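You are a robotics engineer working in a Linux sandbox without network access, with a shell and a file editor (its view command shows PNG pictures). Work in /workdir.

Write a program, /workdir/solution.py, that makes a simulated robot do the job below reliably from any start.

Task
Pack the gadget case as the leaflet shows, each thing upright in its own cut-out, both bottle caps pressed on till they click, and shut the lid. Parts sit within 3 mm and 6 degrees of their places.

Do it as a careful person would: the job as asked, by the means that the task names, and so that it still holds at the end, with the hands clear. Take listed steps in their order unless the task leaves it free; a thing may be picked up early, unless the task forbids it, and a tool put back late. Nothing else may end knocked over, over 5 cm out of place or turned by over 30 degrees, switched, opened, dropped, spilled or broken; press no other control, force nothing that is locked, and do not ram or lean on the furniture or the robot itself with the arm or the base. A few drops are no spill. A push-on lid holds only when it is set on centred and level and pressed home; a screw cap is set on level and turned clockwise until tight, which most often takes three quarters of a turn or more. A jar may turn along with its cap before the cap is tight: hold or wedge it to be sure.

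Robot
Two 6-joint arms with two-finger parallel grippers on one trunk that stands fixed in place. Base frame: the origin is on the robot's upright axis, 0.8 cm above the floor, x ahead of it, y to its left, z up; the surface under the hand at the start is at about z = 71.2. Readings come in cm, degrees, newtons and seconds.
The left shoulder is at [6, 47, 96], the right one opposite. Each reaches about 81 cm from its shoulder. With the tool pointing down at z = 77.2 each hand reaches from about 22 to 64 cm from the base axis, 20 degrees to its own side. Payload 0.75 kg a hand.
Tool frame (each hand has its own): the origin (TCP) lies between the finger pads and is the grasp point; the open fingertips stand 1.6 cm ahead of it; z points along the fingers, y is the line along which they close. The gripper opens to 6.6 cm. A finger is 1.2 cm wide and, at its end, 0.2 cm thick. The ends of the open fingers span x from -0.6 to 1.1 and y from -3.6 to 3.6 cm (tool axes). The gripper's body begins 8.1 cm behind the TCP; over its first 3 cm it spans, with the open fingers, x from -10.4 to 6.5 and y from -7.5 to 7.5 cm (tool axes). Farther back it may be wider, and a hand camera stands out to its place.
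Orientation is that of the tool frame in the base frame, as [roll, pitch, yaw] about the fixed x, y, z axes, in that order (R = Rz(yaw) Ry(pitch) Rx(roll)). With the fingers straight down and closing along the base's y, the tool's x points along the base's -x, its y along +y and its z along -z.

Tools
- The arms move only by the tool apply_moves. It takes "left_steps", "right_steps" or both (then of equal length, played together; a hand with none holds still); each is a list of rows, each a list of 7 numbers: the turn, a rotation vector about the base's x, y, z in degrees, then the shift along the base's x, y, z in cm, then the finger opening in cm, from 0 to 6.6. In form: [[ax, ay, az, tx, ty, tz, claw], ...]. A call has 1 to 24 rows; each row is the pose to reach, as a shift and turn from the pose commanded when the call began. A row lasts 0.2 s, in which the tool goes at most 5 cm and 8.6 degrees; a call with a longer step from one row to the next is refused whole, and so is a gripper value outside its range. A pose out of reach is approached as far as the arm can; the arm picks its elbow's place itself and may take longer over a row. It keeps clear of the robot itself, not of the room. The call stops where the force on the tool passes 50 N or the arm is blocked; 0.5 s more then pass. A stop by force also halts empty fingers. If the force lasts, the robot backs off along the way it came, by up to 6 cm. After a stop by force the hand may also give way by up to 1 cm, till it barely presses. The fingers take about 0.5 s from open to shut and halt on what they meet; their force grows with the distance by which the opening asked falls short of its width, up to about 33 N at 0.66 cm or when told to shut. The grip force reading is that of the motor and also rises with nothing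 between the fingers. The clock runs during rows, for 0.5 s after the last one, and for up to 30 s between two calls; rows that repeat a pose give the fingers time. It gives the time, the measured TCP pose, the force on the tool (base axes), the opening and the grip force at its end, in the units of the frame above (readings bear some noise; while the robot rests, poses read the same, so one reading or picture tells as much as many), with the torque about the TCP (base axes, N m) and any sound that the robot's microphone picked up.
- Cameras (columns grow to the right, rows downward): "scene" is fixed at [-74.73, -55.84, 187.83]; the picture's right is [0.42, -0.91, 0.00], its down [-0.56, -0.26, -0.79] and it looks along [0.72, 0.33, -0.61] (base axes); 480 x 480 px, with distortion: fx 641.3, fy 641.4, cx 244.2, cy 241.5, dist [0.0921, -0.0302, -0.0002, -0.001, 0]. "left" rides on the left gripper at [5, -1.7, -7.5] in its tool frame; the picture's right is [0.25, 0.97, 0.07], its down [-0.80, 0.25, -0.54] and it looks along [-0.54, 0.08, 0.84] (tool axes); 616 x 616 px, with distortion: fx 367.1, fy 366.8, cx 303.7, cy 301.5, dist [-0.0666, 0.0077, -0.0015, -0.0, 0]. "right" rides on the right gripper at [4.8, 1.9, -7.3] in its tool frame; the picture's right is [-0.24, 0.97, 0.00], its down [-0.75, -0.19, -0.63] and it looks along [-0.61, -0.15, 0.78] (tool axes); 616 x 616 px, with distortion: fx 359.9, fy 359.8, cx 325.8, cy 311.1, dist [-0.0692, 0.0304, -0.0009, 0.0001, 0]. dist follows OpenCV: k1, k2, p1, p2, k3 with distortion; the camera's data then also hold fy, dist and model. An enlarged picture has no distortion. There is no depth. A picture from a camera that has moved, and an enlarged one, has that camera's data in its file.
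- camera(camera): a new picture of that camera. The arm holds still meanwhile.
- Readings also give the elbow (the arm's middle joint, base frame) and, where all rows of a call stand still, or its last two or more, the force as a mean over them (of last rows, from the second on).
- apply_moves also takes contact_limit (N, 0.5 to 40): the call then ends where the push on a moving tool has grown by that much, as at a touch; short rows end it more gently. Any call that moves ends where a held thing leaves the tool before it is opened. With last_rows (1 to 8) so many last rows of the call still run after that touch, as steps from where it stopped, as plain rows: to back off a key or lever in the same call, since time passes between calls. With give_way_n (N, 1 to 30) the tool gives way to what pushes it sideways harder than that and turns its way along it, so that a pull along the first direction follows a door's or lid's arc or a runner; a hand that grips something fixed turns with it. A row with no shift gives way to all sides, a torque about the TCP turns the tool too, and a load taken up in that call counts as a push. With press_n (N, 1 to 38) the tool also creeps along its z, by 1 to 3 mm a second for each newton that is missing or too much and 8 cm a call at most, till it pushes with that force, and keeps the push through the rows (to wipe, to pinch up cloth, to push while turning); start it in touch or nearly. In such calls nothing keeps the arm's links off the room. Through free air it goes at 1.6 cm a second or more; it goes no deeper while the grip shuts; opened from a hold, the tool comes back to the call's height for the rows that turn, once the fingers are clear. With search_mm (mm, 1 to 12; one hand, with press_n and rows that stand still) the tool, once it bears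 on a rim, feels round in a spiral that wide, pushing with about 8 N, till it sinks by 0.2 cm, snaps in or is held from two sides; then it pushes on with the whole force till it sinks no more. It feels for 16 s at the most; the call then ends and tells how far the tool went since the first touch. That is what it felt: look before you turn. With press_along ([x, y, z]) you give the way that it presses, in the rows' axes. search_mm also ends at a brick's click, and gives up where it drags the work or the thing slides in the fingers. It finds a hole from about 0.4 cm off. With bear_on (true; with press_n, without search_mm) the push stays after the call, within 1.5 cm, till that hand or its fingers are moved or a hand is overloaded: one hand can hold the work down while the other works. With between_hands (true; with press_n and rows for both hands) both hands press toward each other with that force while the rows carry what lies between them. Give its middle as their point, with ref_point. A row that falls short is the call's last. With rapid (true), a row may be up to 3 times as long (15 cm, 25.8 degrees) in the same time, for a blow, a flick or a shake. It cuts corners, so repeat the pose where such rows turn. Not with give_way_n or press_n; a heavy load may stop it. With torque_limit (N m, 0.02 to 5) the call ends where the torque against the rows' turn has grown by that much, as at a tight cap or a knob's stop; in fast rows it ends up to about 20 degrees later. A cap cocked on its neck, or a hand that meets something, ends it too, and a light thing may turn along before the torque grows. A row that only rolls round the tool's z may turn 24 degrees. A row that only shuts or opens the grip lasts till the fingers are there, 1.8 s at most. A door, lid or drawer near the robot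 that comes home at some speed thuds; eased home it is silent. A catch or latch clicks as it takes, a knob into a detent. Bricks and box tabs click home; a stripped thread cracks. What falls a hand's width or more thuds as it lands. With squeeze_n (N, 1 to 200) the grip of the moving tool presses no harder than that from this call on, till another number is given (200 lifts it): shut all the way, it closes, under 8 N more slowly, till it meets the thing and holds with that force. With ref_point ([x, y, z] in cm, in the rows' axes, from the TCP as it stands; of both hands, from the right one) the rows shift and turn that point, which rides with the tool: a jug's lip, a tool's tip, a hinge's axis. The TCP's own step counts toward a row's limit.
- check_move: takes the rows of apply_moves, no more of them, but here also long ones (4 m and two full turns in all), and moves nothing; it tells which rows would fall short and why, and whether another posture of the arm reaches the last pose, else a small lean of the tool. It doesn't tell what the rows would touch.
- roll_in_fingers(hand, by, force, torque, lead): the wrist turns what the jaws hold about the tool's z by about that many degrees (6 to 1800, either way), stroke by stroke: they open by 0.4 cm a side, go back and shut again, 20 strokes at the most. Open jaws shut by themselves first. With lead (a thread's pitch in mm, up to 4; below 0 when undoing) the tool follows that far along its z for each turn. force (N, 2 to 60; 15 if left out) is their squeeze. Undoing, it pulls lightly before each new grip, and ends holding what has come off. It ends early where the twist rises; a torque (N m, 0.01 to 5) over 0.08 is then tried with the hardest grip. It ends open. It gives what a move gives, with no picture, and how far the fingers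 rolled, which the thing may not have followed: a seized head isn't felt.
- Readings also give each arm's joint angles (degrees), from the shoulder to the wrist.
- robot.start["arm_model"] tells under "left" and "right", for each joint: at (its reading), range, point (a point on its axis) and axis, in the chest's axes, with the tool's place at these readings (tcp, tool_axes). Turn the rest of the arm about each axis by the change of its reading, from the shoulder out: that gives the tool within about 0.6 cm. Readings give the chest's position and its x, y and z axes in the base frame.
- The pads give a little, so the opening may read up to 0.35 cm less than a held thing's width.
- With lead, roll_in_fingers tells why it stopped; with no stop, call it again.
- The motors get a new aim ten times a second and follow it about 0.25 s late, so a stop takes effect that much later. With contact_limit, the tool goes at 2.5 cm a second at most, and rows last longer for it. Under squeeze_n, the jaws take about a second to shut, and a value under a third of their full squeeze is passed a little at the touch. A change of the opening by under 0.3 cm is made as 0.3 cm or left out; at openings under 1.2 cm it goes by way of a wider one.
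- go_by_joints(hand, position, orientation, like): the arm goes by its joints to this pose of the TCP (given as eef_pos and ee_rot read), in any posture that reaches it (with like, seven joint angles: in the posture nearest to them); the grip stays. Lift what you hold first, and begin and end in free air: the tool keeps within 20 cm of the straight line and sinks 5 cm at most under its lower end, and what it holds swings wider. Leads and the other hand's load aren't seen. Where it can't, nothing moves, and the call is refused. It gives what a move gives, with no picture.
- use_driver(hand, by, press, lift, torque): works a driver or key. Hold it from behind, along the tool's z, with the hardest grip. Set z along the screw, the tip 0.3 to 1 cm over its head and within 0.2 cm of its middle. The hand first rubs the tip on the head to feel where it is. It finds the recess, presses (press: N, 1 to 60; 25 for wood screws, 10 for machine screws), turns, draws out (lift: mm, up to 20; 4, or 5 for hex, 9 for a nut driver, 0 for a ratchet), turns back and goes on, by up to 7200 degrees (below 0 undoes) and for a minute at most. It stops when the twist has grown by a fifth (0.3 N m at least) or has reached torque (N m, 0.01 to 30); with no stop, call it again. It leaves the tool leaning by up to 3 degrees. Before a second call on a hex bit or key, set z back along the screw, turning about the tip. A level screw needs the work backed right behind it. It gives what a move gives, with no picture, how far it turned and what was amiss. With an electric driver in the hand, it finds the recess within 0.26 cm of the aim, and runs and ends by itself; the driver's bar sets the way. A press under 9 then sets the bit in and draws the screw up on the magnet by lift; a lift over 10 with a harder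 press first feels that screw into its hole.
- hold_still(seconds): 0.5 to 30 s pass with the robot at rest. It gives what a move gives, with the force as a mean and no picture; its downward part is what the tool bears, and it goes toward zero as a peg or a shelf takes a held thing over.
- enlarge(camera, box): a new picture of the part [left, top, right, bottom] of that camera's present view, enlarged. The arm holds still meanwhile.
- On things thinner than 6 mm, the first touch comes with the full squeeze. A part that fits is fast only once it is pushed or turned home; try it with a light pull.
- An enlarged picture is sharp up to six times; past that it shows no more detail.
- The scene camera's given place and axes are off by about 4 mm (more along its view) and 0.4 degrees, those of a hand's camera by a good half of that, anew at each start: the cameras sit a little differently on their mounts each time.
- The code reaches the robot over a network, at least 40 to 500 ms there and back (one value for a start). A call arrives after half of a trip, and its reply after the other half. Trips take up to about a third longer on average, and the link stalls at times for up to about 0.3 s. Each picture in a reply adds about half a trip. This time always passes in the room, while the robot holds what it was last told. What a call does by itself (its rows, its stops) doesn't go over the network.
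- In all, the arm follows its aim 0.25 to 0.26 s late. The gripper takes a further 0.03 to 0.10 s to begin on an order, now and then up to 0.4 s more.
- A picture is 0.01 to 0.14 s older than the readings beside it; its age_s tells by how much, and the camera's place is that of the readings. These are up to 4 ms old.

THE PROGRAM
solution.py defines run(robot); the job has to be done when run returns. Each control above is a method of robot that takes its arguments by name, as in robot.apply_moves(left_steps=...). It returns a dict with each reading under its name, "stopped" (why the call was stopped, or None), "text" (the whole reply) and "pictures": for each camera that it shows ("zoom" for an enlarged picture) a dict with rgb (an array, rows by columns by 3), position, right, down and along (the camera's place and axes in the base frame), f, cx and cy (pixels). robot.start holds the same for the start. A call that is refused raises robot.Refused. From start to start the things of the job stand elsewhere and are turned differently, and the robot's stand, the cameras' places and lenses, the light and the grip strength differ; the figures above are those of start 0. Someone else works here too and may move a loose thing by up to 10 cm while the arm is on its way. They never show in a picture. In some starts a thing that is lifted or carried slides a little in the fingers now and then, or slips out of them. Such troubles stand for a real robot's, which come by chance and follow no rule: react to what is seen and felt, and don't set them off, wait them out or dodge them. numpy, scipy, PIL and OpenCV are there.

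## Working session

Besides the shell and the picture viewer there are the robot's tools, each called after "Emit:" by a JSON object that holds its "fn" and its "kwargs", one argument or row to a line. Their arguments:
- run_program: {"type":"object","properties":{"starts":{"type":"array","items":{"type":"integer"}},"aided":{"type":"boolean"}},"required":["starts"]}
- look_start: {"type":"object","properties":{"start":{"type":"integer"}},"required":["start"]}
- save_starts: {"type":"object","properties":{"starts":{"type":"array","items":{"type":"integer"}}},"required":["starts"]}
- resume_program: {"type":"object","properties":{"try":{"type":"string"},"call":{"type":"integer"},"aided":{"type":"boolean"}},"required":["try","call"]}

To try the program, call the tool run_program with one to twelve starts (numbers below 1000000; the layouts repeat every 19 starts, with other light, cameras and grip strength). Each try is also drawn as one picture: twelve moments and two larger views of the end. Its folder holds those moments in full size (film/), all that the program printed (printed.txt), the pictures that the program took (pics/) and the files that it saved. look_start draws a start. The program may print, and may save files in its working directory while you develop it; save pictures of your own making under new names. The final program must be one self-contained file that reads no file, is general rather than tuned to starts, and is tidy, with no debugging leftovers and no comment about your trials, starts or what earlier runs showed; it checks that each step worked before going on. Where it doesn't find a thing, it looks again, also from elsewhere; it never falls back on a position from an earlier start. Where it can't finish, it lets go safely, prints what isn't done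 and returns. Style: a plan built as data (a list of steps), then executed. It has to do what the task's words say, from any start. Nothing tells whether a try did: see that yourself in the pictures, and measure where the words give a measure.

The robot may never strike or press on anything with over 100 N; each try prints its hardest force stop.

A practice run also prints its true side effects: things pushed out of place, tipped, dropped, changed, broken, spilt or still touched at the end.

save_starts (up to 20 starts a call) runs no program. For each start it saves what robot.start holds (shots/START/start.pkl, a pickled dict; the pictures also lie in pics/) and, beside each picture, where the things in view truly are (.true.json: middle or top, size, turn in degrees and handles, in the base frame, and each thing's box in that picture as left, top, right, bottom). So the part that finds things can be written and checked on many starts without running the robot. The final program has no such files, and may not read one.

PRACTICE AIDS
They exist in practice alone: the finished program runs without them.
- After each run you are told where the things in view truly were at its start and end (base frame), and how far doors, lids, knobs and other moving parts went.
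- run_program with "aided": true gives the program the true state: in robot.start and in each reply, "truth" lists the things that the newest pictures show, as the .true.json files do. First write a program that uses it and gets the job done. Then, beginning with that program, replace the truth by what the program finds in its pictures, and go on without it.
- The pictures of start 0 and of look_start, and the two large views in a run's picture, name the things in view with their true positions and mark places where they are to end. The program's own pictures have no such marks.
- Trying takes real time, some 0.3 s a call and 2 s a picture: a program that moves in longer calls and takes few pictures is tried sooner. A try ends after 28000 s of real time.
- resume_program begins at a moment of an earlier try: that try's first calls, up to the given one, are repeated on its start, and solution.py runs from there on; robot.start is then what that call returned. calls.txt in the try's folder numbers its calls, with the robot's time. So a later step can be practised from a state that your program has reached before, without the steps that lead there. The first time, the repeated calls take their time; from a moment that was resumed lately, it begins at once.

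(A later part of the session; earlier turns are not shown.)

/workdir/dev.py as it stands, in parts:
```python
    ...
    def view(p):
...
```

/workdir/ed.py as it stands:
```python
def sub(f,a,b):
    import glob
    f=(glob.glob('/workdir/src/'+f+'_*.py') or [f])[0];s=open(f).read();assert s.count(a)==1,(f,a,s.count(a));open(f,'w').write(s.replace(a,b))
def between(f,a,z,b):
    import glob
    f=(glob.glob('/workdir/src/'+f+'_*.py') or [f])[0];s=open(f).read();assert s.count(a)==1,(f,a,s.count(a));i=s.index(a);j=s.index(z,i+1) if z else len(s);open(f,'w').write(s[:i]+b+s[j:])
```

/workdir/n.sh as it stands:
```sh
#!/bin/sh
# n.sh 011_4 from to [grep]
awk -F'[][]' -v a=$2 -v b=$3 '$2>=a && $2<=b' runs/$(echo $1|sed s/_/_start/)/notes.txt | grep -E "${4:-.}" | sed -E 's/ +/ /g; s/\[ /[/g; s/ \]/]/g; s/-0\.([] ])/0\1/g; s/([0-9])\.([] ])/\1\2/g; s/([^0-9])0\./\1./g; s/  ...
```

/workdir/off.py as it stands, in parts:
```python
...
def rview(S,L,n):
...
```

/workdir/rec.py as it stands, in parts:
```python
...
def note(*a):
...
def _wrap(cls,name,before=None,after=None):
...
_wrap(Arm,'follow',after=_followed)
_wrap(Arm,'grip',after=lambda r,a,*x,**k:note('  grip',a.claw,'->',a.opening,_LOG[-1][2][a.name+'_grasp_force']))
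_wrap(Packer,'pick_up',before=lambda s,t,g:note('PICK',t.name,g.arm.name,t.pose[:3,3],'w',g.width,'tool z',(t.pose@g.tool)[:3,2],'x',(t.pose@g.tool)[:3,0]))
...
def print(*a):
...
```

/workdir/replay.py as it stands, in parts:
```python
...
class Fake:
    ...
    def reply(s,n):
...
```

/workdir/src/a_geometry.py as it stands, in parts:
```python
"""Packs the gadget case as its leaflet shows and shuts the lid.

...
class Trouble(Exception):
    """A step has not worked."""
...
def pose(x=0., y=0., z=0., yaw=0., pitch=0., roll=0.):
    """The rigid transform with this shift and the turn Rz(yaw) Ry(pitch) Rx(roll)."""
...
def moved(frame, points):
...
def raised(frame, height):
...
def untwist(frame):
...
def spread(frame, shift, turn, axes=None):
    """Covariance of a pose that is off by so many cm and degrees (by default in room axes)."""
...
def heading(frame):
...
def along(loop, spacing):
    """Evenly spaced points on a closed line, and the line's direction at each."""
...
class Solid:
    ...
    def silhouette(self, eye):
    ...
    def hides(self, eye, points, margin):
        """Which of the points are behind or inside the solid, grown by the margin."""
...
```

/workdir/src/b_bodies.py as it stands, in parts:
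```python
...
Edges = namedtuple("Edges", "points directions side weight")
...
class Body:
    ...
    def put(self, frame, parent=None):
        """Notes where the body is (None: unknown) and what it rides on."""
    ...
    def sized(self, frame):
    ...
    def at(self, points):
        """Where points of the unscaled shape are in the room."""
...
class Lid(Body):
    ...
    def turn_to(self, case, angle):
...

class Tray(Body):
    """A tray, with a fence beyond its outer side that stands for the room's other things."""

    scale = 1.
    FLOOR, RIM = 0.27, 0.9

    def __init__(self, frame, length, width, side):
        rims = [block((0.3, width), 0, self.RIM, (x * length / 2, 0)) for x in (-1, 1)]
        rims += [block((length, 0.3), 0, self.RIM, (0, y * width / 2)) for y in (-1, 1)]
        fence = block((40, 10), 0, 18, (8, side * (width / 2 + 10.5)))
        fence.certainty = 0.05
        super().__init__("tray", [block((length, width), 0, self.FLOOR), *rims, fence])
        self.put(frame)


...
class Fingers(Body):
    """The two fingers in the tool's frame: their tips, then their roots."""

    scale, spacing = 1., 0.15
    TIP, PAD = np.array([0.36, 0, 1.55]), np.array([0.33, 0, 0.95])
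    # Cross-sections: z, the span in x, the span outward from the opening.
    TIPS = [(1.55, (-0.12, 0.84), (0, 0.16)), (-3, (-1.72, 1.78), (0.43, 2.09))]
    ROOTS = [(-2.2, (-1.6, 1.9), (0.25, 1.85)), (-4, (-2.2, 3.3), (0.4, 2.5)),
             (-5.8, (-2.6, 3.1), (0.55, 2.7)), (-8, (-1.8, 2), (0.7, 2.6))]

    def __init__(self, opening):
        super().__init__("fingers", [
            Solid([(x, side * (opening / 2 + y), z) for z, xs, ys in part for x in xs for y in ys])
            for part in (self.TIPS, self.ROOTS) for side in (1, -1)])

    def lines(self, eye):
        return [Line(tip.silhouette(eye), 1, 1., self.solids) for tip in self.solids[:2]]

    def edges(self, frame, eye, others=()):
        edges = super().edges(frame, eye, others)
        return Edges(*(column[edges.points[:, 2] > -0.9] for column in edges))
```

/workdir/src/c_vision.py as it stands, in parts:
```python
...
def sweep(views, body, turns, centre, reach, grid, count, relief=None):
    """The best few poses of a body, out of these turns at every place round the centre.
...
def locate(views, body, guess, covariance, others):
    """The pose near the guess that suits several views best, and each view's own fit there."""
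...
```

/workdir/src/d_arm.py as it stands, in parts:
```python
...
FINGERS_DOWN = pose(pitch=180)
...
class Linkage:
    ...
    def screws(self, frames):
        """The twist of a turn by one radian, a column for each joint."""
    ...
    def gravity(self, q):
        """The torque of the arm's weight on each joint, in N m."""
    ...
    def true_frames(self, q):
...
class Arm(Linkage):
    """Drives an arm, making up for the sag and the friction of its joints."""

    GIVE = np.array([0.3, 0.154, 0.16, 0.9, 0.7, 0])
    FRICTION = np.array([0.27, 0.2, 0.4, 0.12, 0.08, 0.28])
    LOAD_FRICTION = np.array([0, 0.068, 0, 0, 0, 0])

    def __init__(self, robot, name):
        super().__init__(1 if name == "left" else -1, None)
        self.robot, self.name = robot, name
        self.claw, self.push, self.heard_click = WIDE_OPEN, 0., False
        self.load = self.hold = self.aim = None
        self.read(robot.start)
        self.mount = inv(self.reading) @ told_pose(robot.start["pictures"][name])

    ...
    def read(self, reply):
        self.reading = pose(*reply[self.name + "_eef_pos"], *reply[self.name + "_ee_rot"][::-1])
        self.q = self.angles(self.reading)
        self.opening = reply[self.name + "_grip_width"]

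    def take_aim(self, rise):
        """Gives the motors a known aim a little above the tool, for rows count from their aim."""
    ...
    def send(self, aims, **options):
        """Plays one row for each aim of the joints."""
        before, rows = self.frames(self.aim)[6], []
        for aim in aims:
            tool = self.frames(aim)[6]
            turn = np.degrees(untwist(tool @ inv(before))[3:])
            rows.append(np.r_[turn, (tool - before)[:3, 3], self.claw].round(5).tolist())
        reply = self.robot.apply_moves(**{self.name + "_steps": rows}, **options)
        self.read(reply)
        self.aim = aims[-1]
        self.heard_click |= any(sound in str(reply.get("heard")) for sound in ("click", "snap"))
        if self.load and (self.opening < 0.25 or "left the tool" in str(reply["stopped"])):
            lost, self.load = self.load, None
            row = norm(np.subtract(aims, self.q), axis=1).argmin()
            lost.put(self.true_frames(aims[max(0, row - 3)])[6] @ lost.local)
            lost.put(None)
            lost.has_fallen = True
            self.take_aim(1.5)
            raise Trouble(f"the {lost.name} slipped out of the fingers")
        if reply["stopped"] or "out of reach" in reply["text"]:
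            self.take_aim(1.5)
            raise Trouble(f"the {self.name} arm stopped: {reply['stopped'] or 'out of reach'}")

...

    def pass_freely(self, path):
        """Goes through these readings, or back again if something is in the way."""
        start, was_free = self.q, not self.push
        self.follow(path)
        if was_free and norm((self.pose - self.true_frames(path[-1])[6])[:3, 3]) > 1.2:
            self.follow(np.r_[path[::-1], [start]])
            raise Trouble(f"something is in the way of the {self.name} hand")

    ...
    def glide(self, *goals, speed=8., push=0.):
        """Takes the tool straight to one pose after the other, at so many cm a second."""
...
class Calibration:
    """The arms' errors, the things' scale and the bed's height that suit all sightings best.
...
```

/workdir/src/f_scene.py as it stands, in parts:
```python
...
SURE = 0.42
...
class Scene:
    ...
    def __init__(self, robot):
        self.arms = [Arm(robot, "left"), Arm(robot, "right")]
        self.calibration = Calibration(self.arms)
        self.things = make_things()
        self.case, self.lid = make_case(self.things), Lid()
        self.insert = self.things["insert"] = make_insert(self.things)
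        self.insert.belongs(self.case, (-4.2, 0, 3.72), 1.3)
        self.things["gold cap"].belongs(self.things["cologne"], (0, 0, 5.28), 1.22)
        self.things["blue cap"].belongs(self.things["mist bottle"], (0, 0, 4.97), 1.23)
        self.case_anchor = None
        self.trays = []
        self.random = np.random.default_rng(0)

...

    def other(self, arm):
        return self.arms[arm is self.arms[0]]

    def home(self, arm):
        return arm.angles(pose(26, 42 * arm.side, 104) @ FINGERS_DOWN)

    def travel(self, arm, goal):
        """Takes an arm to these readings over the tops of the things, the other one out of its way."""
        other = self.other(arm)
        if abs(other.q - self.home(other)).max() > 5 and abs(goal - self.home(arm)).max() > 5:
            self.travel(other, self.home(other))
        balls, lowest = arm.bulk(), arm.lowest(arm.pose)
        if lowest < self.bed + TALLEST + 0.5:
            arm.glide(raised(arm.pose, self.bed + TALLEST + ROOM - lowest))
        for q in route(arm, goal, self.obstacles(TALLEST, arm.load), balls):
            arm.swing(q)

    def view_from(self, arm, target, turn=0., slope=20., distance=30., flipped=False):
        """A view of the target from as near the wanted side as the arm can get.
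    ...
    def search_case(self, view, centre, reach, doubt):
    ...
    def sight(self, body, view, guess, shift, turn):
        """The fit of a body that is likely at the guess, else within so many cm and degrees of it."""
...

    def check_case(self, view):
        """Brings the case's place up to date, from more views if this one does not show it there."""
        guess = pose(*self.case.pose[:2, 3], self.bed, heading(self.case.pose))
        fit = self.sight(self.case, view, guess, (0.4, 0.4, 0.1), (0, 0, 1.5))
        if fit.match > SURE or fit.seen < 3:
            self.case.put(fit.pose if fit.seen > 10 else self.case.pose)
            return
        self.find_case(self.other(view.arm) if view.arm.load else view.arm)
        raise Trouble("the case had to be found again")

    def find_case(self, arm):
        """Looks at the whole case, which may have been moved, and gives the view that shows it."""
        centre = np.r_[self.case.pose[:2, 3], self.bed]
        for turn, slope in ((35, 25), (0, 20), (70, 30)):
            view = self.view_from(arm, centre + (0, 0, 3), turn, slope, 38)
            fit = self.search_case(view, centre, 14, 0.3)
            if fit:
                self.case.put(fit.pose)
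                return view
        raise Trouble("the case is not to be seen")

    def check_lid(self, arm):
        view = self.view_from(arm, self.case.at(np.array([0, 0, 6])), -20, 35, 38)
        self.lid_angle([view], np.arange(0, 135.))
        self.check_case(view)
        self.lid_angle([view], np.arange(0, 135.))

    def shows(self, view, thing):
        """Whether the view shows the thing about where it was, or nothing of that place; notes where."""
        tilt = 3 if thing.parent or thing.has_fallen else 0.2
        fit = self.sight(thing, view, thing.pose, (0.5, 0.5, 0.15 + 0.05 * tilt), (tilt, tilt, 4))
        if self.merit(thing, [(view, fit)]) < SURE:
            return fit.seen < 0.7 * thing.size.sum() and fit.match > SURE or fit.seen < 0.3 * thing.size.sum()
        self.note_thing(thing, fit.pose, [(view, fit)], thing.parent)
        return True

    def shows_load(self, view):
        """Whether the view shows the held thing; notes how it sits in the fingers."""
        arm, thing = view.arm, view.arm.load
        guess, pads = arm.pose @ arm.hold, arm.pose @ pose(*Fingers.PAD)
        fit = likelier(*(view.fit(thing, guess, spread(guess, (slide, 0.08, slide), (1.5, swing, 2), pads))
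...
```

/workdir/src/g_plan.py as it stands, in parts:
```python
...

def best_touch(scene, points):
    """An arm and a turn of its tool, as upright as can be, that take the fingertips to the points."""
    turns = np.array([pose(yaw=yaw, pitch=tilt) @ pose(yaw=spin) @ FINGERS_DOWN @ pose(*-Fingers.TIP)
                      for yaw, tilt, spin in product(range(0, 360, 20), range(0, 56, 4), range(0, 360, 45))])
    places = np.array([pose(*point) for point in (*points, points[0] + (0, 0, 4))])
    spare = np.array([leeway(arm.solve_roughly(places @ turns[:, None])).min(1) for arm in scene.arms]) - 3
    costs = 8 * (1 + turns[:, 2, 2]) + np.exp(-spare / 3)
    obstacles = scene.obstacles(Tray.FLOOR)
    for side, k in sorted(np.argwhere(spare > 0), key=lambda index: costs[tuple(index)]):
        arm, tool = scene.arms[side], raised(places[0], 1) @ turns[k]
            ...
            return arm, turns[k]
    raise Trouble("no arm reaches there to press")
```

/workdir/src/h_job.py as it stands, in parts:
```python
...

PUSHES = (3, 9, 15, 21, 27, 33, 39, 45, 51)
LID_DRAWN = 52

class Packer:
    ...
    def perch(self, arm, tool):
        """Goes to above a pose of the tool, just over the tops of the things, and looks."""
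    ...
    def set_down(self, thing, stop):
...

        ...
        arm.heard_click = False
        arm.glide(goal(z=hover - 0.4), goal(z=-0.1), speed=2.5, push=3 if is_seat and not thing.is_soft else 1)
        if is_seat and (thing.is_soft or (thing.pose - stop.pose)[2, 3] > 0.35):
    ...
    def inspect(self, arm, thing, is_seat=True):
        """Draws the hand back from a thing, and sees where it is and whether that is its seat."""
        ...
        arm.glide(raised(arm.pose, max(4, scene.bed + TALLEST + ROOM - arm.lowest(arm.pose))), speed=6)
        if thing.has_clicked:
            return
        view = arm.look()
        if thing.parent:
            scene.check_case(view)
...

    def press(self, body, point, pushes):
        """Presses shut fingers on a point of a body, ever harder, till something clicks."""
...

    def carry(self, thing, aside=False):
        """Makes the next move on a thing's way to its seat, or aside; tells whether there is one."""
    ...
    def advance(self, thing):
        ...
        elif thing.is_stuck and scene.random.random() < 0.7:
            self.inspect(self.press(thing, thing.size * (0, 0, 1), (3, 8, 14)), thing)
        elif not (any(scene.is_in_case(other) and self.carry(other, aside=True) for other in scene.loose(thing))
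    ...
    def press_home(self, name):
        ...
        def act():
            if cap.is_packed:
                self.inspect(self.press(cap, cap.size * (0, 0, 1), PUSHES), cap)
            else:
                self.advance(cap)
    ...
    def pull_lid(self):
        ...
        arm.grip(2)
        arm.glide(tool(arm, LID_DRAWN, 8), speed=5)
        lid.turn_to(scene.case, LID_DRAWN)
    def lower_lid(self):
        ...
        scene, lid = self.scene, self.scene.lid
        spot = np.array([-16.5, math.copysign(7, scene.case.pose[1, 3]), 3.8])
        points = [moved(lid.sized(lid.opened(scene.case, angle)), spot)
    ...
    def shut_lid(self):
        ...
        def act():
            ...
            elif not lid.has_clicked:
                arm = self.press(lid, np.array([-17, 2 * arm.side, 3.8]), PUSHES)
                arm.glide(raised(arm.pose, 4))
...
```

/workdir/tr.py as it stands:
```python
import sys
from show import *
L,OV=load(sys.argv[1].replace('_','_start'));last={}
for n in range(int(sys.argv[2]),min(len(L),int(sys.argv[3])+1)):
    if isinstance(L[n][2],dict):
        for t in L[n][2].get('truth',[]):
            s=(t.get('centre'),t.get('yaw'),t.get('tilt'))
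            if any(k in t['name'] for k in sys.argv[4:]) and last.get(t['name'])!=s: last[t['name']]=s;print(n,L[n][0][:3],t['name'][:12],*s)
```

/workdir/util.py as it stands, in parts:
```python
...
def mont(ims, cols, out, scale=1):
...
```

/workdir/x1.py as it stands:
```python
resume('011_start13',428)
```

```bash
cd /workdir
cat > e5.py <<'E'
from ed import *
# --- arms
sub('d','        self.load = self.hold = self.aim = None\n','        self.load = self.hold = self.aim = self.partner = None\n')
sub('d','''        self.opening = reply[self.name + "_grip_width"]
''','''        self.opening, self.force = reply[self.name + "_grip_width"], reply[self.name + "_wrist_force"]
        self.heard_click |= any(sound in str(reply.get("heard")) for sound in ("click", "snap"))
''')
between('d','''        self.heard_click |= any(sound in str(reply.get("heard")) for sound in ("click", "snap"))
        if self.load''','    def pass_freely','''        fault = reply["stopped"] or "out of reach" in reply["text"] and "a pose was out of reach"
        if self.load and (self.opening < 0.25 or "left the tool" in str(fault)):
            lost, self.load = self.load, None
            row = norm(np.subtract(aims, self.q), axis=1).argmin()
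            lost.put(self.true_frames(aims[max(0, row - 3)])[6] @ lost.local)
            lost.put(None)
            lost.has_fallen, fault = True, f"the {lost.name} slipped out of the fingers"
        if fault:
            self.take_aim(1.5)
            self.partner.take_aim(0.5)
            raise Trouble(fault)

    def torques(self, q, push):
        """What the joints bear while the fingertips push down with so many newtons."""
        frames, force = self.frames(q), np.array([0, 0, push])
        wrench = np.r_[force, np.cross(moved(frames[6], Fingers.TIP), force)]
        return self.gravity(q) + self.PUSH_SHARE * (wrench @ self.screws(frames)) / 100

    def follow(self, path, push=0.):
        """Goes through these readings and ends with this push."""
        lead, aims = self.aim - self.q + self.GIVE * self.torques(self.q, self.push), [self.aim]
        pushes = np.linspace(self.push, push, len(path) + 1)[1:]
        if push < self.push:
            pushes = np.maximum(push, self.push - 7 * np.arange(1, len(path) + 1))
        for last, q, self.push in zip((self.q, *path), path, pushes):
            torque = self.torques(q, self.push)
            band = self.FRICTION + self.LOAD_FRICTION * abs(torque)
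            lead = np.clip(lead + 12 * (q - last), -band, band)
            aim = q - self.GIVE * torque + lead
            step = untwist(inv(self.frames(aims[-1])[6]) @ self.frames(aim)[6])
            aims.extend(np.linspace(aims[-1], aim, 2 + int(max(norm(step[:3]) / 4.6, norm(step[3:]) / 0.14)))[1:])
        for part in np.array_split(aims[1:] + aims[-1:], math.ceil(len(aims) / 24)):
            self.send(part)

    def bear_down(self, push):
        """Pushes down where the fingertips rest, and lets the push lean a little to all sides."""
        self.follow([self.q] * 2, push)
        turn = np.linspace(0, 3 * math.pi, 16)
        sway = 0.025 * push * np.sqrt(np.sin(turn / 3)) * np.exp(1j * turn)
        self.send([self.aim + (0, 0, 0, at.real, at.imag, 0) for at in sway])

''')
sub('d','''    FRICTION = np.array([0.27''','''    PUSH_SHARE = np.array([1, 1.55, 1.55, 0.8, 0.8, 1])
    FRICTION = np.array([0.27''')
between('f','    def other(self, arm):','    def home','')
sub('f','''        other = self.other(arm)
''','''        other = arm.partner
''')
sub('f','''        self.calibration = Calibration(self.arms)
''','''        self.arms[1].partner, self.arms[0].partner = self.arms
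        self.calibration = Calibration(self.arms)
''')
# --- shell
sub('b','class Tray(Body):','''class Shell(Body):
    """The dark outline that the case has together with its lid at an angle."""

    spacing, colour = 0.6, None

    def __init__(self, case, lid, angle):
        super().__init__("shell", [case.hull])
        self.parts = [(case.hull, np.eye(4)), (lid.hull, inv(pose(*lid.HINGE, pitch=angle)))]

    def edges(self, frame, eye, others=()):
        eye, outlines = moved(inv(self.sized(frame)), eye), []
        for (hull, into_hull), (other, into_other) in (self.parts, self.parts[::-1]):
            points, directions = along(moved(inv(into_hull), hull.silhouette(moved(into_hull, eye))), self.spacing)
            outer = ~other.hides(moved(into_other, eye), moved(into_other, 3 * points - 2 * eye), 0)
            outlines.append((points[outer] * self.scale, directions[outer], *np.ones((2, outer.sum()))))
        return Edges(*map(np.concatenate, zip(*outlines)))


class Tray(Body):''')
between('f','    def check_case(self, view):','    def shows(self','''    def check_case(self, view):
        """Brings the case's place up to date, from more views if this one does not show it there."""
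        guess, is_open = pose(*self.case.pose[:2, 3], self.bed, heading(self.case.pose)), self.lid.angle > 85
        body = self.case if is_open else Shell(self.case, self.lid, self.lid.angle)
        fit = self.sight(body, view, guess, (0.4, 0.4, 0.1), (0, 0, 1.5))
        if fit.match > SURE or fit.seen < 3:
            self.case.put(fit.pose if fit.seen > 10 else self.case.pose)
            return
        (self.find_case if is_open else self.check_lid)(view.arm.partner if view.arm.load else view.arm)
        raise Trouble("the case had to be found again")

    def find_case(self, arm):
        """Looks at the whole of the open case, which may have been moved."""
        centre = np.r_[self.case.pose[:2, 3], self.bed]
        for turn, slope in ((35, 25), (0, 20), (70, 30)):
            fit = self.search_case(self.view_from(arm, centre + (0, 0, 3), turn, slope, 38), centre, 14, 0.3)
            if fit:
                self.case.put(fit.pose)
                return
        self.check_lid(arm)

    def check_lid(self, arm):
        """Finds the case's place and the lid's angle from their outline, seen from two sides."""
        centre = np.r_[self.case.pose[:2, 3], self.bed]
        views = [self.view_from(arm, centre + (0, 0, 8), turn, slope, 40)
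                 for turn, slope in self.random.normal(((40, 25), (-20, 35)), (5, 2))]
        turns = [pose(yaw=heading(self.case.pose) + yaw) for yaw in range(-35, 36, 5)]

        def tried(angle, guess):
            doubt = spread(guess, (0.7, 0.7, 0.03), (0.05, 0.05, 3))
            frame, fits = locate(views, Shell(self.case, self.lid, angle), guess, doubt, ())
            return sum(fit.match * fit.seen for _, fit in fits) / (20 + sum(fit.seen for _, fit in fits)), angle, frame

        found = [tried(angle, guess) for angle in range(0, 121, 7)
                 for guess in sweep(views, Shell(self.case, self.lid, angle), turns, centre, 12, 0.8, 1)]
        _, angle, frame = max(found, key=lambda entry: entry[0], default=(0, 0, self.case.pose))
        match, angle, frame = max((tried(near, frame) for near in range(max(0, angle - 5), angle + 6)),
                                  key=lambda entry: entry[0])
        if match < SURE:
            raise Trouble("the case is not to be seen")
        self.case.put(frame)
        self.lid.turn_to(self.case, angle)

''')
# --- presses
between('g','''    turns = np.array([pose(yaw=yaw, pitch=tilt)''','    places = np','''    turns = [pose(yaw=yaw, pitch=tilt) @ pose(yaw=spin) @ FINGERS_DOWN
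             for yaw, tilt, spin in product(range(0, 360, 20), range(0, 56, 4), range(0, 360, 45))]
    turns = np.array([turn @ pose(*Fingers.HALF_END * np.clip(8 * turn[2, :3], -1, 1) - Fingers.TIP) for turn in turns])
''')
sub('g','costs = 8 * (1 + turns[:, 2, 2]) + np.exp(-spare / 3)','costs = 8 * (1 + turns[:, 2, 2]) + 3 * abs(turns[:, 2, 0]) + np.exp(-spare / 3)')
sub('b','''    TIP, PAD = np.array([0.36, 0, 1.55]), np.array([0.33, 0, 0.95])''','''    TIP, PAD, HALF_END = np.array([(0.36, 0, 1.55), (0.33, 0, 0.95), (0.48, 0.16, 0)])''')
sub('h','PUSHES = (3, 9, 15, 21, 27, 33, 39, 45, 51)\nLID_DRAWN = 52','FIRMEST = 38\nLID_DRAWN = 68')
between('h','    def press(self, body','    def carry','''    def press(self, body, point, firmest):
        """Presses shut fingers on a point of a body, ever harder, till something clicks."""
        scene = self.scene
        arm, turn = best_touch(scene, [body.at(point)], self.whim)
        arm.claw, arm.heard_click = 0., False
        scene.check_case(self.perch(arm, pose(*body.at(point)) @ turn))
        tool = pose(*body.at(point)) @ turn
        arm.glide(raised(tool, 0.8))
        arm.glide(raised(tool, -0.1), speed=2, push=2)
        for push in range(6, firmest + 6, 4):
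            if arm.heard_click or arm.force[2] > firmest or (tool - arm.pose)[2, 3] > 2.5:
                break
            arm.bear_down(push)
        arm.follow([arm.q] * 6, 2)
        return arm

''')
sub('g','def best_touch(scene, points):','def best_touch(scene, points, whim):')
sub('g','+ np.exp(-spare / 3)\n    obstacles','+ np.exp(-spare / 3)\n    costs += whim * scene.random.random(costs.shape)\n    obstacles')
sub('h','best_touch(scene, points)','best_touch(scene, points, self.whim)')
sub('h','(0, 0, 1), (3, 8, 14))','(0, 0, 1), 12)')
sub('h','''                self.inspect(self.press(cap, cap.size * (0, 0, 1), PUSHES), cap)
''','''                self.inspect(self.press(cap, cap.size * (0, 0, 1), FIRMEST), cap)
                if not cap.has_clicked:
                    raise Trouble(f"the {cap.name} does not click")
''')
sub('h','3.8]), PUSHES)','3.8]), FIRMEST)')
sub('h','push=3 if is_seat and not thing.is_soft else 1)','push=2 if is_seat and not thing.is_soft else 0.7)')
sub('h','''        if thing.has_clicked:
            return
''','''        if thing.has_clicked:
            thing.parent, thing.local = thing.seat.holder, thing.seat.local
            return
''')
sub('h','tool(arm, LID_DRAWN, 8)','tool(arm, LID_DRAWN, 12)')
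sub('h','spot = np.array([-16.5,','spot = np.array([-17.6,')
sub('rec.py',"_wrap(Arm,'grip'","_wrap(Arm,'bear_down',after=lambda r,a,p:note('  bd',a.name[0],'F',np.round(a.force),'push',p))\n_wrap(Arm,'grip'")
sub('t26.py',"+gl (","+(?:gl|bd) (")
E
python e5.py; cat > t28.py <<'E'
from off import *
import time
for run,pairs in (('023_28',[(566,568),(574,572),(555,555)]),('023_29',[(542,544),(551,557),(529,529)]),('023_33',[(476,478),(484,482),(465,465)]),('023_30',[(510,519),(499,499)])):
    S,L=scene(run,{'023_28':555,'023_29':529,'023_33':465,'023_30':499}[run]);C=S.case.pose
    for p in pairs:
        S.case.put(C);S.lid.turn_to(S.case,105);V=[rview(S,L,n) for n in p];it=iter(V);S.view_from=lambda *a:next(it);t0=time.time()
        if p[0]==p[1]: f=S.search_case(V[0],np.r_[C[:2,3],S.bed],14,.3);print('   open search',f and (f.match,f.seen))
        try: S.check_lid(V[0].arm)
        except Trouble as e: print(e)
        T=[t for t in L[p[0]][2]['truth'] if t['name']=='gadget case'][0];sh=Shell(S.case,S.lid,S.lid.angle)
        print(run,p,S.case.pose[:2,3],round(heading(S.case.pose)-90,1),S.lid.angle,'true',T['centre'][:2],T['yaw'],'was',C[:2,3],[round(v.fit(sh,S.case.pose,v.sway(S.case.pose)).match,2) for v in V],'%.0fs'%(time.time()-t0),flush=True)
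E
python t28.py
```

```text
023_28 (566, 568) [43.324  9.522] -84.1 1 true [43.0, 10.2] -84.0 was [44.52   4.087] [np.float64(0.88), np.float64(0.7)] 4s
023_28 (574, 572) [43.276  9.501] -84.0 1 true [43.0, 10.2] -84.0 was [44.52   4.087] [np.float64(0.89), np.float64(0.82)] 4s
   open search (np.float64(0.7657639041520963), np.float64(149.20199999999997))
023_28 (555, 555) [44.764  4.007] -81.8 105 true [44.5, 4.6] -82.0 was [44.52   4.087] [np.float64(0.81), np.float64(0.81)] 19s
023_29 (542, 544) [45.753 -9.308] -98.4 1 true [44.9, -8.9] -98.0 was [46.816 -8.859] [np.float64(0.91), np.float64(0.66)] 5s
023_29 (551, 557) [45.86 -9.43] -98.5 0 true [44.9, -8.9] -98.0 was [46.816 -8.859] [np.float64(0.93), np.float64(0.74)] 5s
   open search (np.float64(0.7510170883952216), np.float64(154.062))
023_29 (529, 529) [47.018 -8.681] -93.3 105 true [46.1, -8.3] -93.0 was [46.816 -8.859] [np.float64(0.84), np.float64(0.84)] 17s
023_33 (476, 478) [38.827  4.312] -96.3 2 true [38.7, 3.7] -97.0 was [42.913  1.354] [np.float64(0.78), np.float64(0.73)] 4s
023_33 (484, 482) [38.782  4.299] -96.3 1 true [38.7, 3.7] -97.0 was [42.913  1.354] [np.float64(0.78), np.float64(0.79)] 3s
   open search (np.float64(0.667327314928246), np.float64(175.392))
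023_33 (465, 465) [43.03   1.317] -76.6 105 true [42.8, 0.6] -78.0 was [42.913  1.354] [np.float64(0.67), np.float64(0.67)] 17s
023_30 (510, 519) [49.09   9.748] -80.3 0 true [48.6, 10.5] -80.0 was [48.565  9.659] [np.float64(0.81), np.float64(0.76)] 4s
   open search (np.float64(0.7154798599360211), np.float64(163.278))
023_30 (499, 499) [48.767  9.515] -79.0 105 true [48.4, 10.1] -79.0 was [48.565  9.659] [np.float64(0.76), np.float64(0.76)] 18s
```

```bash
cd /workdir && sed -i 's/LID_DRAWN = 68/LID_DRAWN = 70/' src/h_job.py; echo "resume('023_start27',366)" > x1.py; ./build.sh rec.py x1.py; sed -n 365,368p runs/023_start27/calls.txt | cut -c1-100; ./n.sh 023_33 152 166 | cut -c1-100;  python tr.py 023_33 152 166 folding\ c 'gadget case'
```

```text
2192 lines
365 988.5 s apply_moves
366 988.9 s camera
367 994.1 s apply_moves
368 998.6 s apply_moves
[152] pa l [-.1 .09 -.14] [-.1 0 .1] F [-1 0 -4] w 3.31
[153] pa l [-.16 -.04 -.02] [-.2 .3 .3] F [-7 10 0] w 3.31
[154] folding charger m.77 s21 [.02 -.03 .03] [-.6 .4 -.2]
[154] folding charger m.77 s21 [.01 -.03 .03] [-.5 1 -.2]
[154] case m.61 s51 [.07 -.1 .05] [-.2 0 -.1]
[154] case m.61 s51 [.07 -.11 .05] [-.1 .1 -.1]
[155] pa l [-.04 .01 -.01] [.2 .2 0] F [0 0 2] w 3.31
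[156] folding charger m.87 s21 [.03 -.03 .04] [-.6 0 -.1]
[156] folding charger m.86 s21 [.02 -.03 .03] [-.6 .6 -.1]
[156] case m.73 s28 [0 -.01 0] [-.1 .1 -.1]
[156] case m.74 s28 [-.01 -.01 0] [-.2 .2 -.1]
[157] gl l [0 -.08 .99] [-.3 -.1 0] F [-3 2 16] w 3.31 push 3
[158] st l [.04 -.05 .97] [0 .1 .3] F [3 -2 8] w 3.31 push 3.0
[159] pa l [0 .06 -.15] [.2 .2 .2] F [6 -6 -4] w 3.31
[159] TROUBLE the folding charger stays .9 cm too high
[159] PUT folding charger case [-4.19 2.91 .4] 0 depth 1.18
[160] pa l [.01 .06 -.14] [.1 0 0] F [-1 0 -4] w 3.31
[161] pa l [.01 .07 -.12] [.2 .1 .3] F [6 -8 -2] w 3.31
[162] folding charger m.78 s21 [.02 -.02 .03] [-.4 .3 -.1]
[162] folding charger m.78 s21 [.02 -.02 .03] [-.4 .2 -.1]
[162] case m.59 s49 [.06 .01 .05] [-.1 0 .1]
[162] case m.60 s49 [.05 .01 .05] [-.1 0 .1]
[163] pa l [0 0 .04] [0 0 -.2] F [2 -2 3] w 3.31
[164] folding charger m.86 s21 [.03 -.03 .04] [-.6 -.2 0]
[164] folding charger m.86 s21 [.03 -.03 .04] [-.6 0 0]
[164] case m.69 s28 [-.04 -.03 -.01] [-.1 .1 -.1]
[164] case m.70 s28 [-.04 -.03 -.01] [-.2 .2 -.1]
[165] gl l [-.03 .03 .14] [-.2 .1 -.1] F [-1 1 6] w 3.31 push 3
[166] grip 4.11 -> 4.12 .2
152 app gadget case [42.8, 0.6, 75.1] -78.0 0
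152 app folding char [34.8, 23.0, 83.2] -67.0 0
153 app folding char [38.1, 2.4, 83.3] -77.0 1
153 app gadget case  [56.9, 3.7, 85.9] None None
155 app folding char [38.3, 2.4, 76.5] -78.0 1
157 app folding char [38.3, 2.4, 75.5] -78.0 0
158 app folding char [38.4, 2.4, 75.4] -77.0 1
158 app gadget case  [57.0, 3.7, 85.9] None None
159 app folding char [38.3, 2.5, 76.3] -77.0 1
160 app folding char [38.3, 2.5, 83.1] -77.0 1
161 app folding char [38.3, 2.4, 83.1] -77.0 1
163 app folding char [38.4, 2.4, 76.6] -78.0 0
165 app folding char [38.3, 2.4, 74.6] -78.0 1
166 app folding char [38.3, 2.4, 74.6] -78.0 0
```

Emit:
{"fn": "resume_program", "kwargs": {
  "try": "023_start27",
  "call": 366,
  "aided": true
}}

```text
start 27: the program ran to its end; ended at 1658 s after 233 calls; force stops 0; side effects: none; picture: runs/024_start27/film.png
truly, at the start (base frame, cm): gadget case middle [51.8, -7.1, 75.0], turned -89.0 degrees; foam insert middle [61.0, -37.7, 74.9], turned 104.0 degrees; mini battery bank middle [45.1, -31.2, 74.2], turned 6.0 degrees; folding charger middle [40.1, 15.9, 74.3], turned 99.0 degrees; fast charger middle [45.8, 31.5, 74.3], turned -42.0 degrees; travel mouse middle [57.0, 34.8, 74.4], turned -123.0 degrees; cologne bottle middle [58.0, 22.0, 76.1], turned 130.0 degrees; lip balm middle [52.3, -42.7, 76.2], turned -42.0 degrees; travel adaptor middle [49.4, -38.1, 75.5], turned -88.0 degrees; mini flashlight middle [39.4, 31.0, 76.3], turned 6.0 degrees; body mist bottle middle [50.7, 23.8, 76.0], turned 9.0 degrees; earbud case middle [59.2, 14.2, 74.2], turned -68.0 degrees; card reader middle [42.8, -41.2, 74.0], turned -117.0 degrees; cable reel middle [40.4, 21.5, 74.1], turned 38.0 degrees; mint tin middle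 [50.2, 13.0, 74.0], turned 118.0 degrees; cologne cap middle [45.9, -45.6, 73.9], turned -80.0 degrees
truly, at the end (base frame, cm): gadget case middle [51.8, -7.0, 75.0], turned -89.0 degrees; foam insert middle [47.8, -7.0, 78.1], turned -89.0 degrees; mini flashlight middle [56.7, -11.3, 76.4], turned 27.0 degrees; body mist bottle middle [56.9, -16.0, 76.2], turned -88.0 degrees; cable reel middle [47.9, -11.4, 77.7], turned 55.0 degrees; mint tin middle [48.0, -16.6, 77.6], turned -89.0 degrees; mist cap middle [56.9, -16.0, 78.8], turned -142.0 degrees; near headboard cupboard flap middle [47.1, 54.8, 98.1], turned to -0.0 degrees (shut 0.0, open 90.0); lens cloth middle [34.9, 66.2, 114.8], its own corners [[25.7, 71.8, 115.0], [29.3, 57.5, 114.8], [43.6, 60.8, 115.1], [40.0, 75.0, 114.8]], 100% lying open; phone stand arm middle [50.7, 63.2, 116.5], turned to -0.0 degrees (shut 0.0, open 70.0); folding phone stand middle [50.7, 64.4, 115.4], turned -86.0 degrees; pocket zip middle [50.8, -66.3, 82.8], slid to 0.0 (shut 0.0, open 31.0); cream goods tray middle [53.0, -39.6, 73.2], turned -76.0 degrees; beige goods tray middle [48.9, 23.9, 73.2], turned -86.0 degrees; padded pouch middle [40.8, 81.8, 116.1], turned -86.0 degrees
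truly, parts that move: near headboard cupboard flap turns from 0 (shut) to 90 (open) degrees: -0 at the start, -0 to -0 on the way, -0 at the end; phone stand arm turns from 0 (shut) to 70 (open) degrees: -0 at the start, -0 to -0 on the way, -0 at the end; pocket zip slides from 0 (shut) to 310 (open) mm: 0 at the start, 0 to 0 on the way, 0 at the end
49 the earbud case is not where it was
calls 234 pics 53 real 619 cpu 49 mem 338
```

```bash
cd /workdir && python t26.py 024_27; echo; ./n.sh 024_27 185 240 | grep -v shell | cut -c1-90;  python tr.py 024_27 185 240 'gadget case'; ./n.sh 024_27 40 52 'earbud|TROU' | cut -c1-100; python tr.py 024_27 30 60 earbud
```

```text
 024_27 7 PRESS gold l tilt 28: 2/4/0 6/8/0 10/11/1 14/16/2 18/18/1 22/22/1 SNAP 26/26/0 
[185] pa r [-.01 -.05 -.07] [-.1 0 -.2] F [0 0 -4] w .0
[186] pa r [.04 .01 -.17] [-.1 -.1 .2] F [-4 -4 -1] w .0
[187] pa r [.09 .1 -.35] [-.3 0 0] F [-6 -7 -5] w .0
[189] pa r [.08 .1 .04] [-.1 .1 -.1] F [9 6 3] w .0
[190] LID 72
[191] pa r [.17 .15 .13] [0 -.3 -.1] F [-2 -2 0] w .0
[192] pa r [.09 .04 .32] [.2 -.4 .2] F [-4 -2 0] w .0
[193] pa r [.05 .02 .25] [-.2 -.4 .2] F [6 3 1] w .0
[194] lo r [0 .04 .03] [.1 0 .3] F [1 1 3] w .0
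[195] pa r [-.02 -.03 -.02] [-.1 0 -.1] F [0 0 -5] w .0
[196] pa r [.02 .05 0] [-.1 .1 0] F [-6 -7 -2] w .0
[197] pa r [.06 0 -.02] [-.1 -.2 -.3] F [-6 -8 -4] w .0
[199] pa r [.08 .14 .11] [.2 0 0] F [6 4 2] w .0
[200] LID 0
[200] PRESS lid
[201] pa r [-.01 .09 .04] [.1 -.1 -.2] F [-6 -5 -1] w .0
[202] pa r [.04 .04 .01] [0 .1 -.1] F [-9 -8 1] w .0
[204] pa r [0 .09 .06] [0 0 0] F [1 1 2] w .0
[205] gl r [-.08 .05 .51] [0 .2 .1] F [2 2 12] w .0 push 2
[206] be r [-.01 -.01 .02] [0 -.1 0] F [2 3 10] w .0 push 6
[207] bd r F [1 1 9] push 6
[208] be r [0 0 0] [0 0 0] F [-2 -1 8] w .0 push 10
[209] bd r F [-2 -1 10] push 10
[210] be r [0 0 -.01] [0 0 0] F [1 1 13] w .0 push 14
[211] bd r F [0 2 13] push 14
[212] be r [0 -.01 -.03] [-.1 0 0] F [-2 0 18] w .0 push 18
[213] bd r F [3 4 18] push 18
[214] be r [.01 0 -.03] [0 0 .1] F [4 4 22] w .0 push 22
[215] bd r F [-2 -3 20] push 22
[216] be r [-.01 0 -.03] [-.1 0 0] F [-1 0 23] w .0 push 26
[217] bd r F [0 0 25] push 26
[218] be r [0 0 0] [-.1 0 0] F [-2 -2 28] w .0 push 30
[219] bd r F [3 3 27] push 30
[220] be r [0 .03 -.04] [.1 -.1 0] F [5 5 33] w .0 push 34
[221] bd r F [2 0 32] push 34
[222] REPLY None ['heard: click']
[222] be r [-.12 -.01 -.35] [0 .2 -.1] F [-5 -4 30] w .0 push 38
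[223] bd r F [0 1 30] push 38
[224] pr r [.01 -.01 .07] [-.2 0 0] F [-5 -5 -1] w .0 push 2
[225] pa r [-.05 -.02 -.1] [.1 .1 -.2] F [1 0 -3] w .0
[226] pa r [-.06 .15 .2] [0 0 0] F [0 -1 -4] w .0
[227] pa r [.11 .15 .18] [.2 -.4 .1] F [4 4 -1] w .0
[228] pa r [.12 .03 .23] [0 -.3 0] F [2 0 -4] w .0
[230] pa r [.06 .16 .07] [-.2 -.1 -.4] F [7 5 3] w .0
[231] LID 0
[232] pa l [.08 .05 -.07] [0 0 .2] F [0 1 1] w 4.76
[233] pa r [-.02 .05 .03] [-.1 0 .1] F [4 1 3] w .0
185 app gadget case [51.9, -6.9, 75.0] -89.0 0
219 app gadget case [51.8, -6.9, 75.0] -89.0 0
223 app gadget case [51.8, -7.0, 75.0] -89.0 0
[42] PICK earbud case left [59.48 14.31 73.14] w 4.15 tool z [.39 .16 -.91] x [-.84 -.34 -.42]
[47] earbud case m.81 s23 [-.01 .23 -.11] [.2 0 0]
[47] earbud case m.81 s23 [.01 .24 -.14] [0 0 0]
[49] earbud case m.16 s26 [-.09 .16 -.02] [.2 0 0]
[49] earbud case m.26 s27 [-.17 .65 -.01] [0 0 -2.2]
[49] TROUBLE the earbud case is not where it was
[49] SEARCH earbud case
30 app earbud case [59.2, 14.2, 74.2] -68.0 0
48 app earbud case [59.2, 20.1, 74.2] -70.0 0
```

```bash
cd /workdir && ./n.sh 023_30 350 356 'case m' | cut -c1-80| head -4; ./n.sh 023_31 236 242 ' m\.|PUT' | cut -c1-80 | head -8; python tr.py 023_31 225 245 'gadget case'; ./n.sh 023_28 190 201 ' m\.|P[UI]|TROU|grip' | cut -c1-90;  python tr.py 023_28 160 200 'gadget case'; ./n.sh 023_33 271 282 | cut -c1-80; python tr.py 023_33 270 290 flash
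```

```text
[352] case m.39 s45 [-.12 .07 -.02] [.1 .2 .1]
[352] case m.40 s45 [-.08 .04 -.02] [0 .1 .4]
[356] case m.72 s101 [.85 -.26 -.12] [0 0 -3.8]
[356] case m.35 s94 [.15 -.44 -.45] [.1 0 -3.8]
[242] PUT adaptor None [36.09 -20.88 73.43] 147 depth .3
225 cam gadget case [48.6, -1.4, 75.0] -91.0 0
[194] grip 3.89 -> 3.91 .0
[198] TROUBLE the case had to be found again
[198] PICK adaptor left [51.52 6.81 73.44] w 3.2 tool z [.06 -.25 -.97] x [-.21 .94 -.26]
[200] TROUBLE the adaptor lies another way than it seemed
[200] PICK cologne left [52.31 38.55 73.33] w 3.0 tool z [-.06 -.06 -1] x [.69 .72 -.08]
160 app gadget case [46.3, 6.1, 75.2] -77.0 0
174 app gadget case [46.2, 6.0, 75.2] -78.0 0
175 app gadget case [46.2, 5.9, 75.2] -78.0 0
[271] pa l [.09 .05 -.05] [-.1 -.1 -.1] F [-10 12 -2] w 2.42
[272] flashlight m.73 s20 [.01 -.01 .05] [-.1 .5 0]
[272] flashlight m.73 s20 [.01 -.01 .06] [-.1 .5 0]
[272] case m.46 s49 [.13 .11 .1] [.1 -.2 -.2]
[272] case m.47 s49 [.12 .12 .13] [.2 0 -.4]
[273] pa l [-.05 .27 -.48] [.4 .3 0] F [-9 11 0] w 2.42
[274] flashlight m.72 s21 [-.15 .15 .07] [2 -.8 .1]
[274] flashlight m.67 s21 [-.1 .11 -.16] [2.4 -1.1 -.3]
[274] case m.46 s26 [-.01 -.17 .12] [-.3 .1 .2]
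[274] case m.48 s26 [-.03 -.17 .15] [-.3 .2 .3]
[275] gl l [.62 -.74 2.14] [-1.7 -1.6 0] F [1 -1 16] w 2.42 push 3
[276] st l [.75 -.91 2.14] [-1.9 -1.6 .3] F [9 -8 7] w 2.42 push 3.0
[277] pa l [-.17 .22 -.46] [.5 .4 .1] F [-1 1 -4] w 2.42
[277] TROUBLE the flashlight stays 2.0 cm too high
[277] PUT flashlight case [5.21 -4.89 .4] 60 depth 2.37
[278] pa l [.06 -.18 .07] [-.3 0 0] F [6 -8 -2] w 2.42
[279] pa l [.09 -.03 .03] [-.2 -.2 .1] F [11 -14 0] w 2.42
[280] flashlight m.71 s21 [-.33 .36 .12] [2.9 -1.4 .2]
[280] flashlight m.73 s21 [-.32 .35 .05] [4.1 -2 0]
[280] TROUBLE the flashlight has slid in the fingers
[280] PUT flashlight case [5.21 -4.89 .4] 60 depth 2.37
[281] pa l [.08 -.02 -.09] [.1 -.2 0] F [10 -12 0] w 2.42
[282] flashlight m.72 s21 [-.01 .01 .02] [-.3 .1 .2]
[282] flashlight m.73 s21 [.01 0 -.06] [1.2 -.6 -.1]
[282] case m.45 s44 [.01 .17 .12] [.2 -.1 -.2]
[282] case m.46 s44 [0 .19 .15] [.1 0 -.3]
270 app mini flashli [41.0, 21.6, 86.1] 166.0 24
271 app mini flashli [48.6, -2.8, 85.4] -147.0 0
273 app mini flashli [48.6, -2.6, 79.3] -147.0 1
274 cam mini flashli [48.6, -2.5, 79.2] -147.0 1
275 app mini flashli [49.1, -3.5, 78.9] -147.0 0
276 app mini flashli [49.2, -3.6, 78.9] -147.0 0
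277 app mini flashli [48.5, -2.6, 79.4] -147.0 3
278 app mini flashli [48.4, -2.8, 85.4] -147.0 3
279 app mini flashli [48.6, -2.9, 85.4] -147.0 2
281 app mini flashli [48.8, -3.0, 85.2] -147.0 1
283 app mini flashli [48.5, -2.7, 79.2] -148.0 3
285 app mini flashli [48.7, -2.8, 76.6] -147.0 0
```

```bash
cd /workdir && ./n.sh 023_31 234 242 ' m0|PUT' | cut -c1-80 | head -8;  ./n.sh 023_28 186 201 ' m0|P[UI]|TROU|grip| gl ' | cut -c1-90; rm -f tmp/*.png; python show.py 023_30 352 023_31 236-238 023_28 196 023_33 272 274 s=400 c=3
```

```text
[234] adaptor m.86 s17 [.1 -.01 .06] [0 1.6 .4]
[234] adaptor m.86 s17 [.09 -.01 .05] [0 1.9 .3]
[234] case m.59 s26 [-.04 -.14 -.02] [-.2 .1 .4]
[234] case m.63 s27 [.05 -.28 -.11] [-.1 .2 .6]
[236] adaptor m.79 s17 [.2 -.01 .04] [-.3 -1.8 .3]
[236] adaptor m.80 s17 [.1 0 .05] [0 1.8 .3]
[236] case m.41 s25 [.07 .13 0] [.2 0 -.1]
[236] case m.44 s24 [.07 .17 0] [0 .1 -.5]
[186] grip .0 -> 3.09 21.8
[186] PUT adaptor case [5.21 .28 .4] 0 depth 2.37
[190] adaptor m.84 s17 [-.01 0 .05] [.8 1.4 -.6]
[190] adaptor m.83 s17 [-.01 .01 .01] [2 2 -.8]
[190] case m.54 s36 [.11 .01 .04] [0 -.1 0]
[190] case m.53 s36 [.13 .06 .18] [.2 0 0]
[192] adaptor m.84 s17 [-.01 -.01 .04] [.9 1.5 -.5]
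[192] adaptor m.82 s17 [-.01 0 .01] [1.8 1.9 -.6]
[192] case m.44 s40 [-.07 -.02 -.06] [0 .1 -.3]
[192] case m.45 s40 [-.07 -.07 -.14] [-.2 .1 -.2]
[193] gl l [.11 .02 .21] [0 -.3 .2] F [3 -3 7] w 3.09 push 3
[194] grip 3.89 -> 3.91 .0
[196] case m.33 s58 [.02 -.04 -.03] [-.1 0 -.1]
[196] case m.35 s58 [.02 -.11 -.1] [-.2 .1 -.2]
[198] case m.77 s116 [-.21 -.29 .22] [.1 -.1 -2.6]
[198] case m.44 s95 [.46 .06 .06] [0 -.1 -7.5]
[198] case m.18 s95 [-.42 .09 .12] [-.1 0 .2]
[198] TROUBLE the case had to be found again
[198] PICK adaptor left [51.52 6.81 73.44] w 3.2 tool z [.06 -.25 -.97] x [-.21 .94 -.26]
[200] adaptor m.89 s18 [-.22 -.11 .07] [.1 .1 .5]
[200] adaptor m.90 s18 [-.22 -.06 .09] [.6 -.1 .9]
[200] TROUBLE the adaptor lies another way than it seemed
[200] PICK cologne left [52.31 38.55 73.33] w 3.0 tool z [-.06 -.06 -1] x [.69 .72 -.08]
```

View /workdir/tmp/a.png

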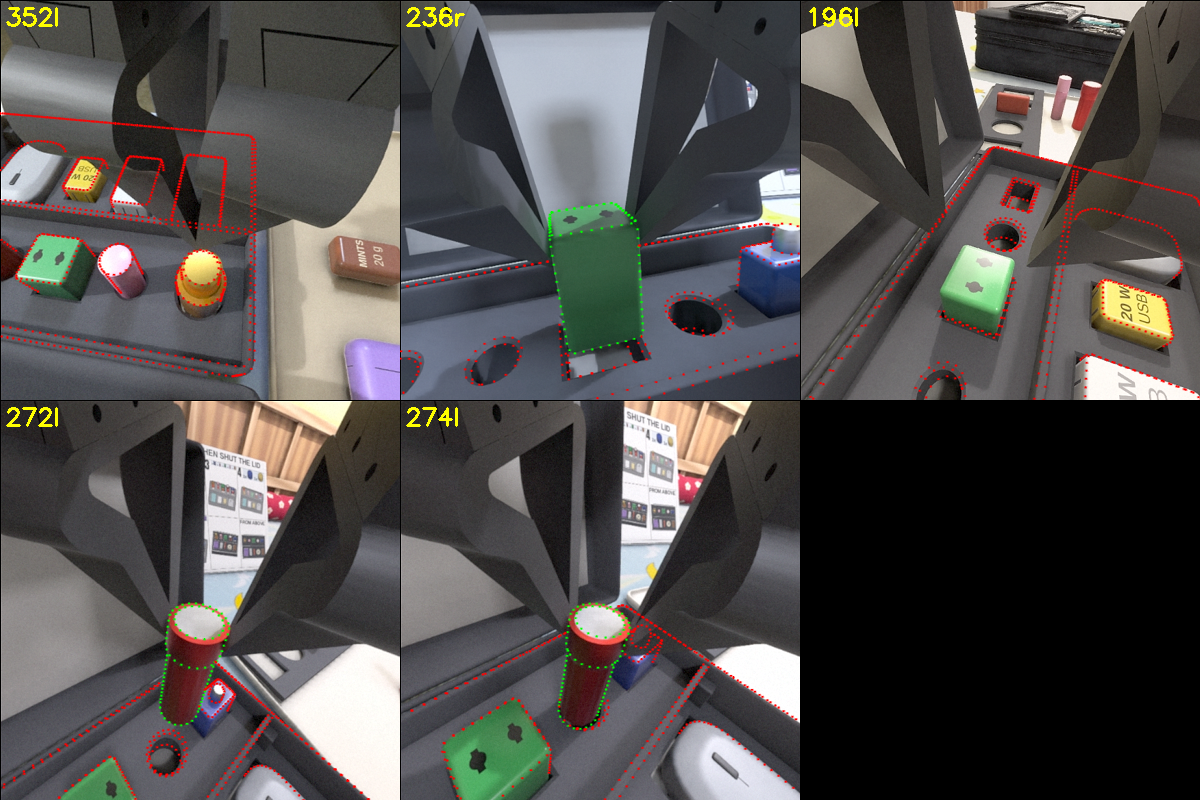

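```bash
cd /workdir && rm -f tmp/*.png; cat > t29.py <<'E'
from off import *
ims=[]
for run,n in (('023_30',352),('023_28',196),('023_31',236),('023_31',343)):
    S,L=scene(run,n)
    while L[n][0]!='camera': n+=1
    v=rview(S,L,n);im=(255*(v.rgb/255)**.7).astype(np.uint8);e=cv2.morphologyEx(v.open,cv2.MORPH_GRADIENT,np.ones((3,3)))>0;im[e]=(0,255,0);ims.append(cv2.resize(im[::-1,::-1],(380,380),interpolation=cv2.INTER_AREA))
mont(ims,4,'tmp/a.png')
E
python t29.py
```

```text
(no output)
```

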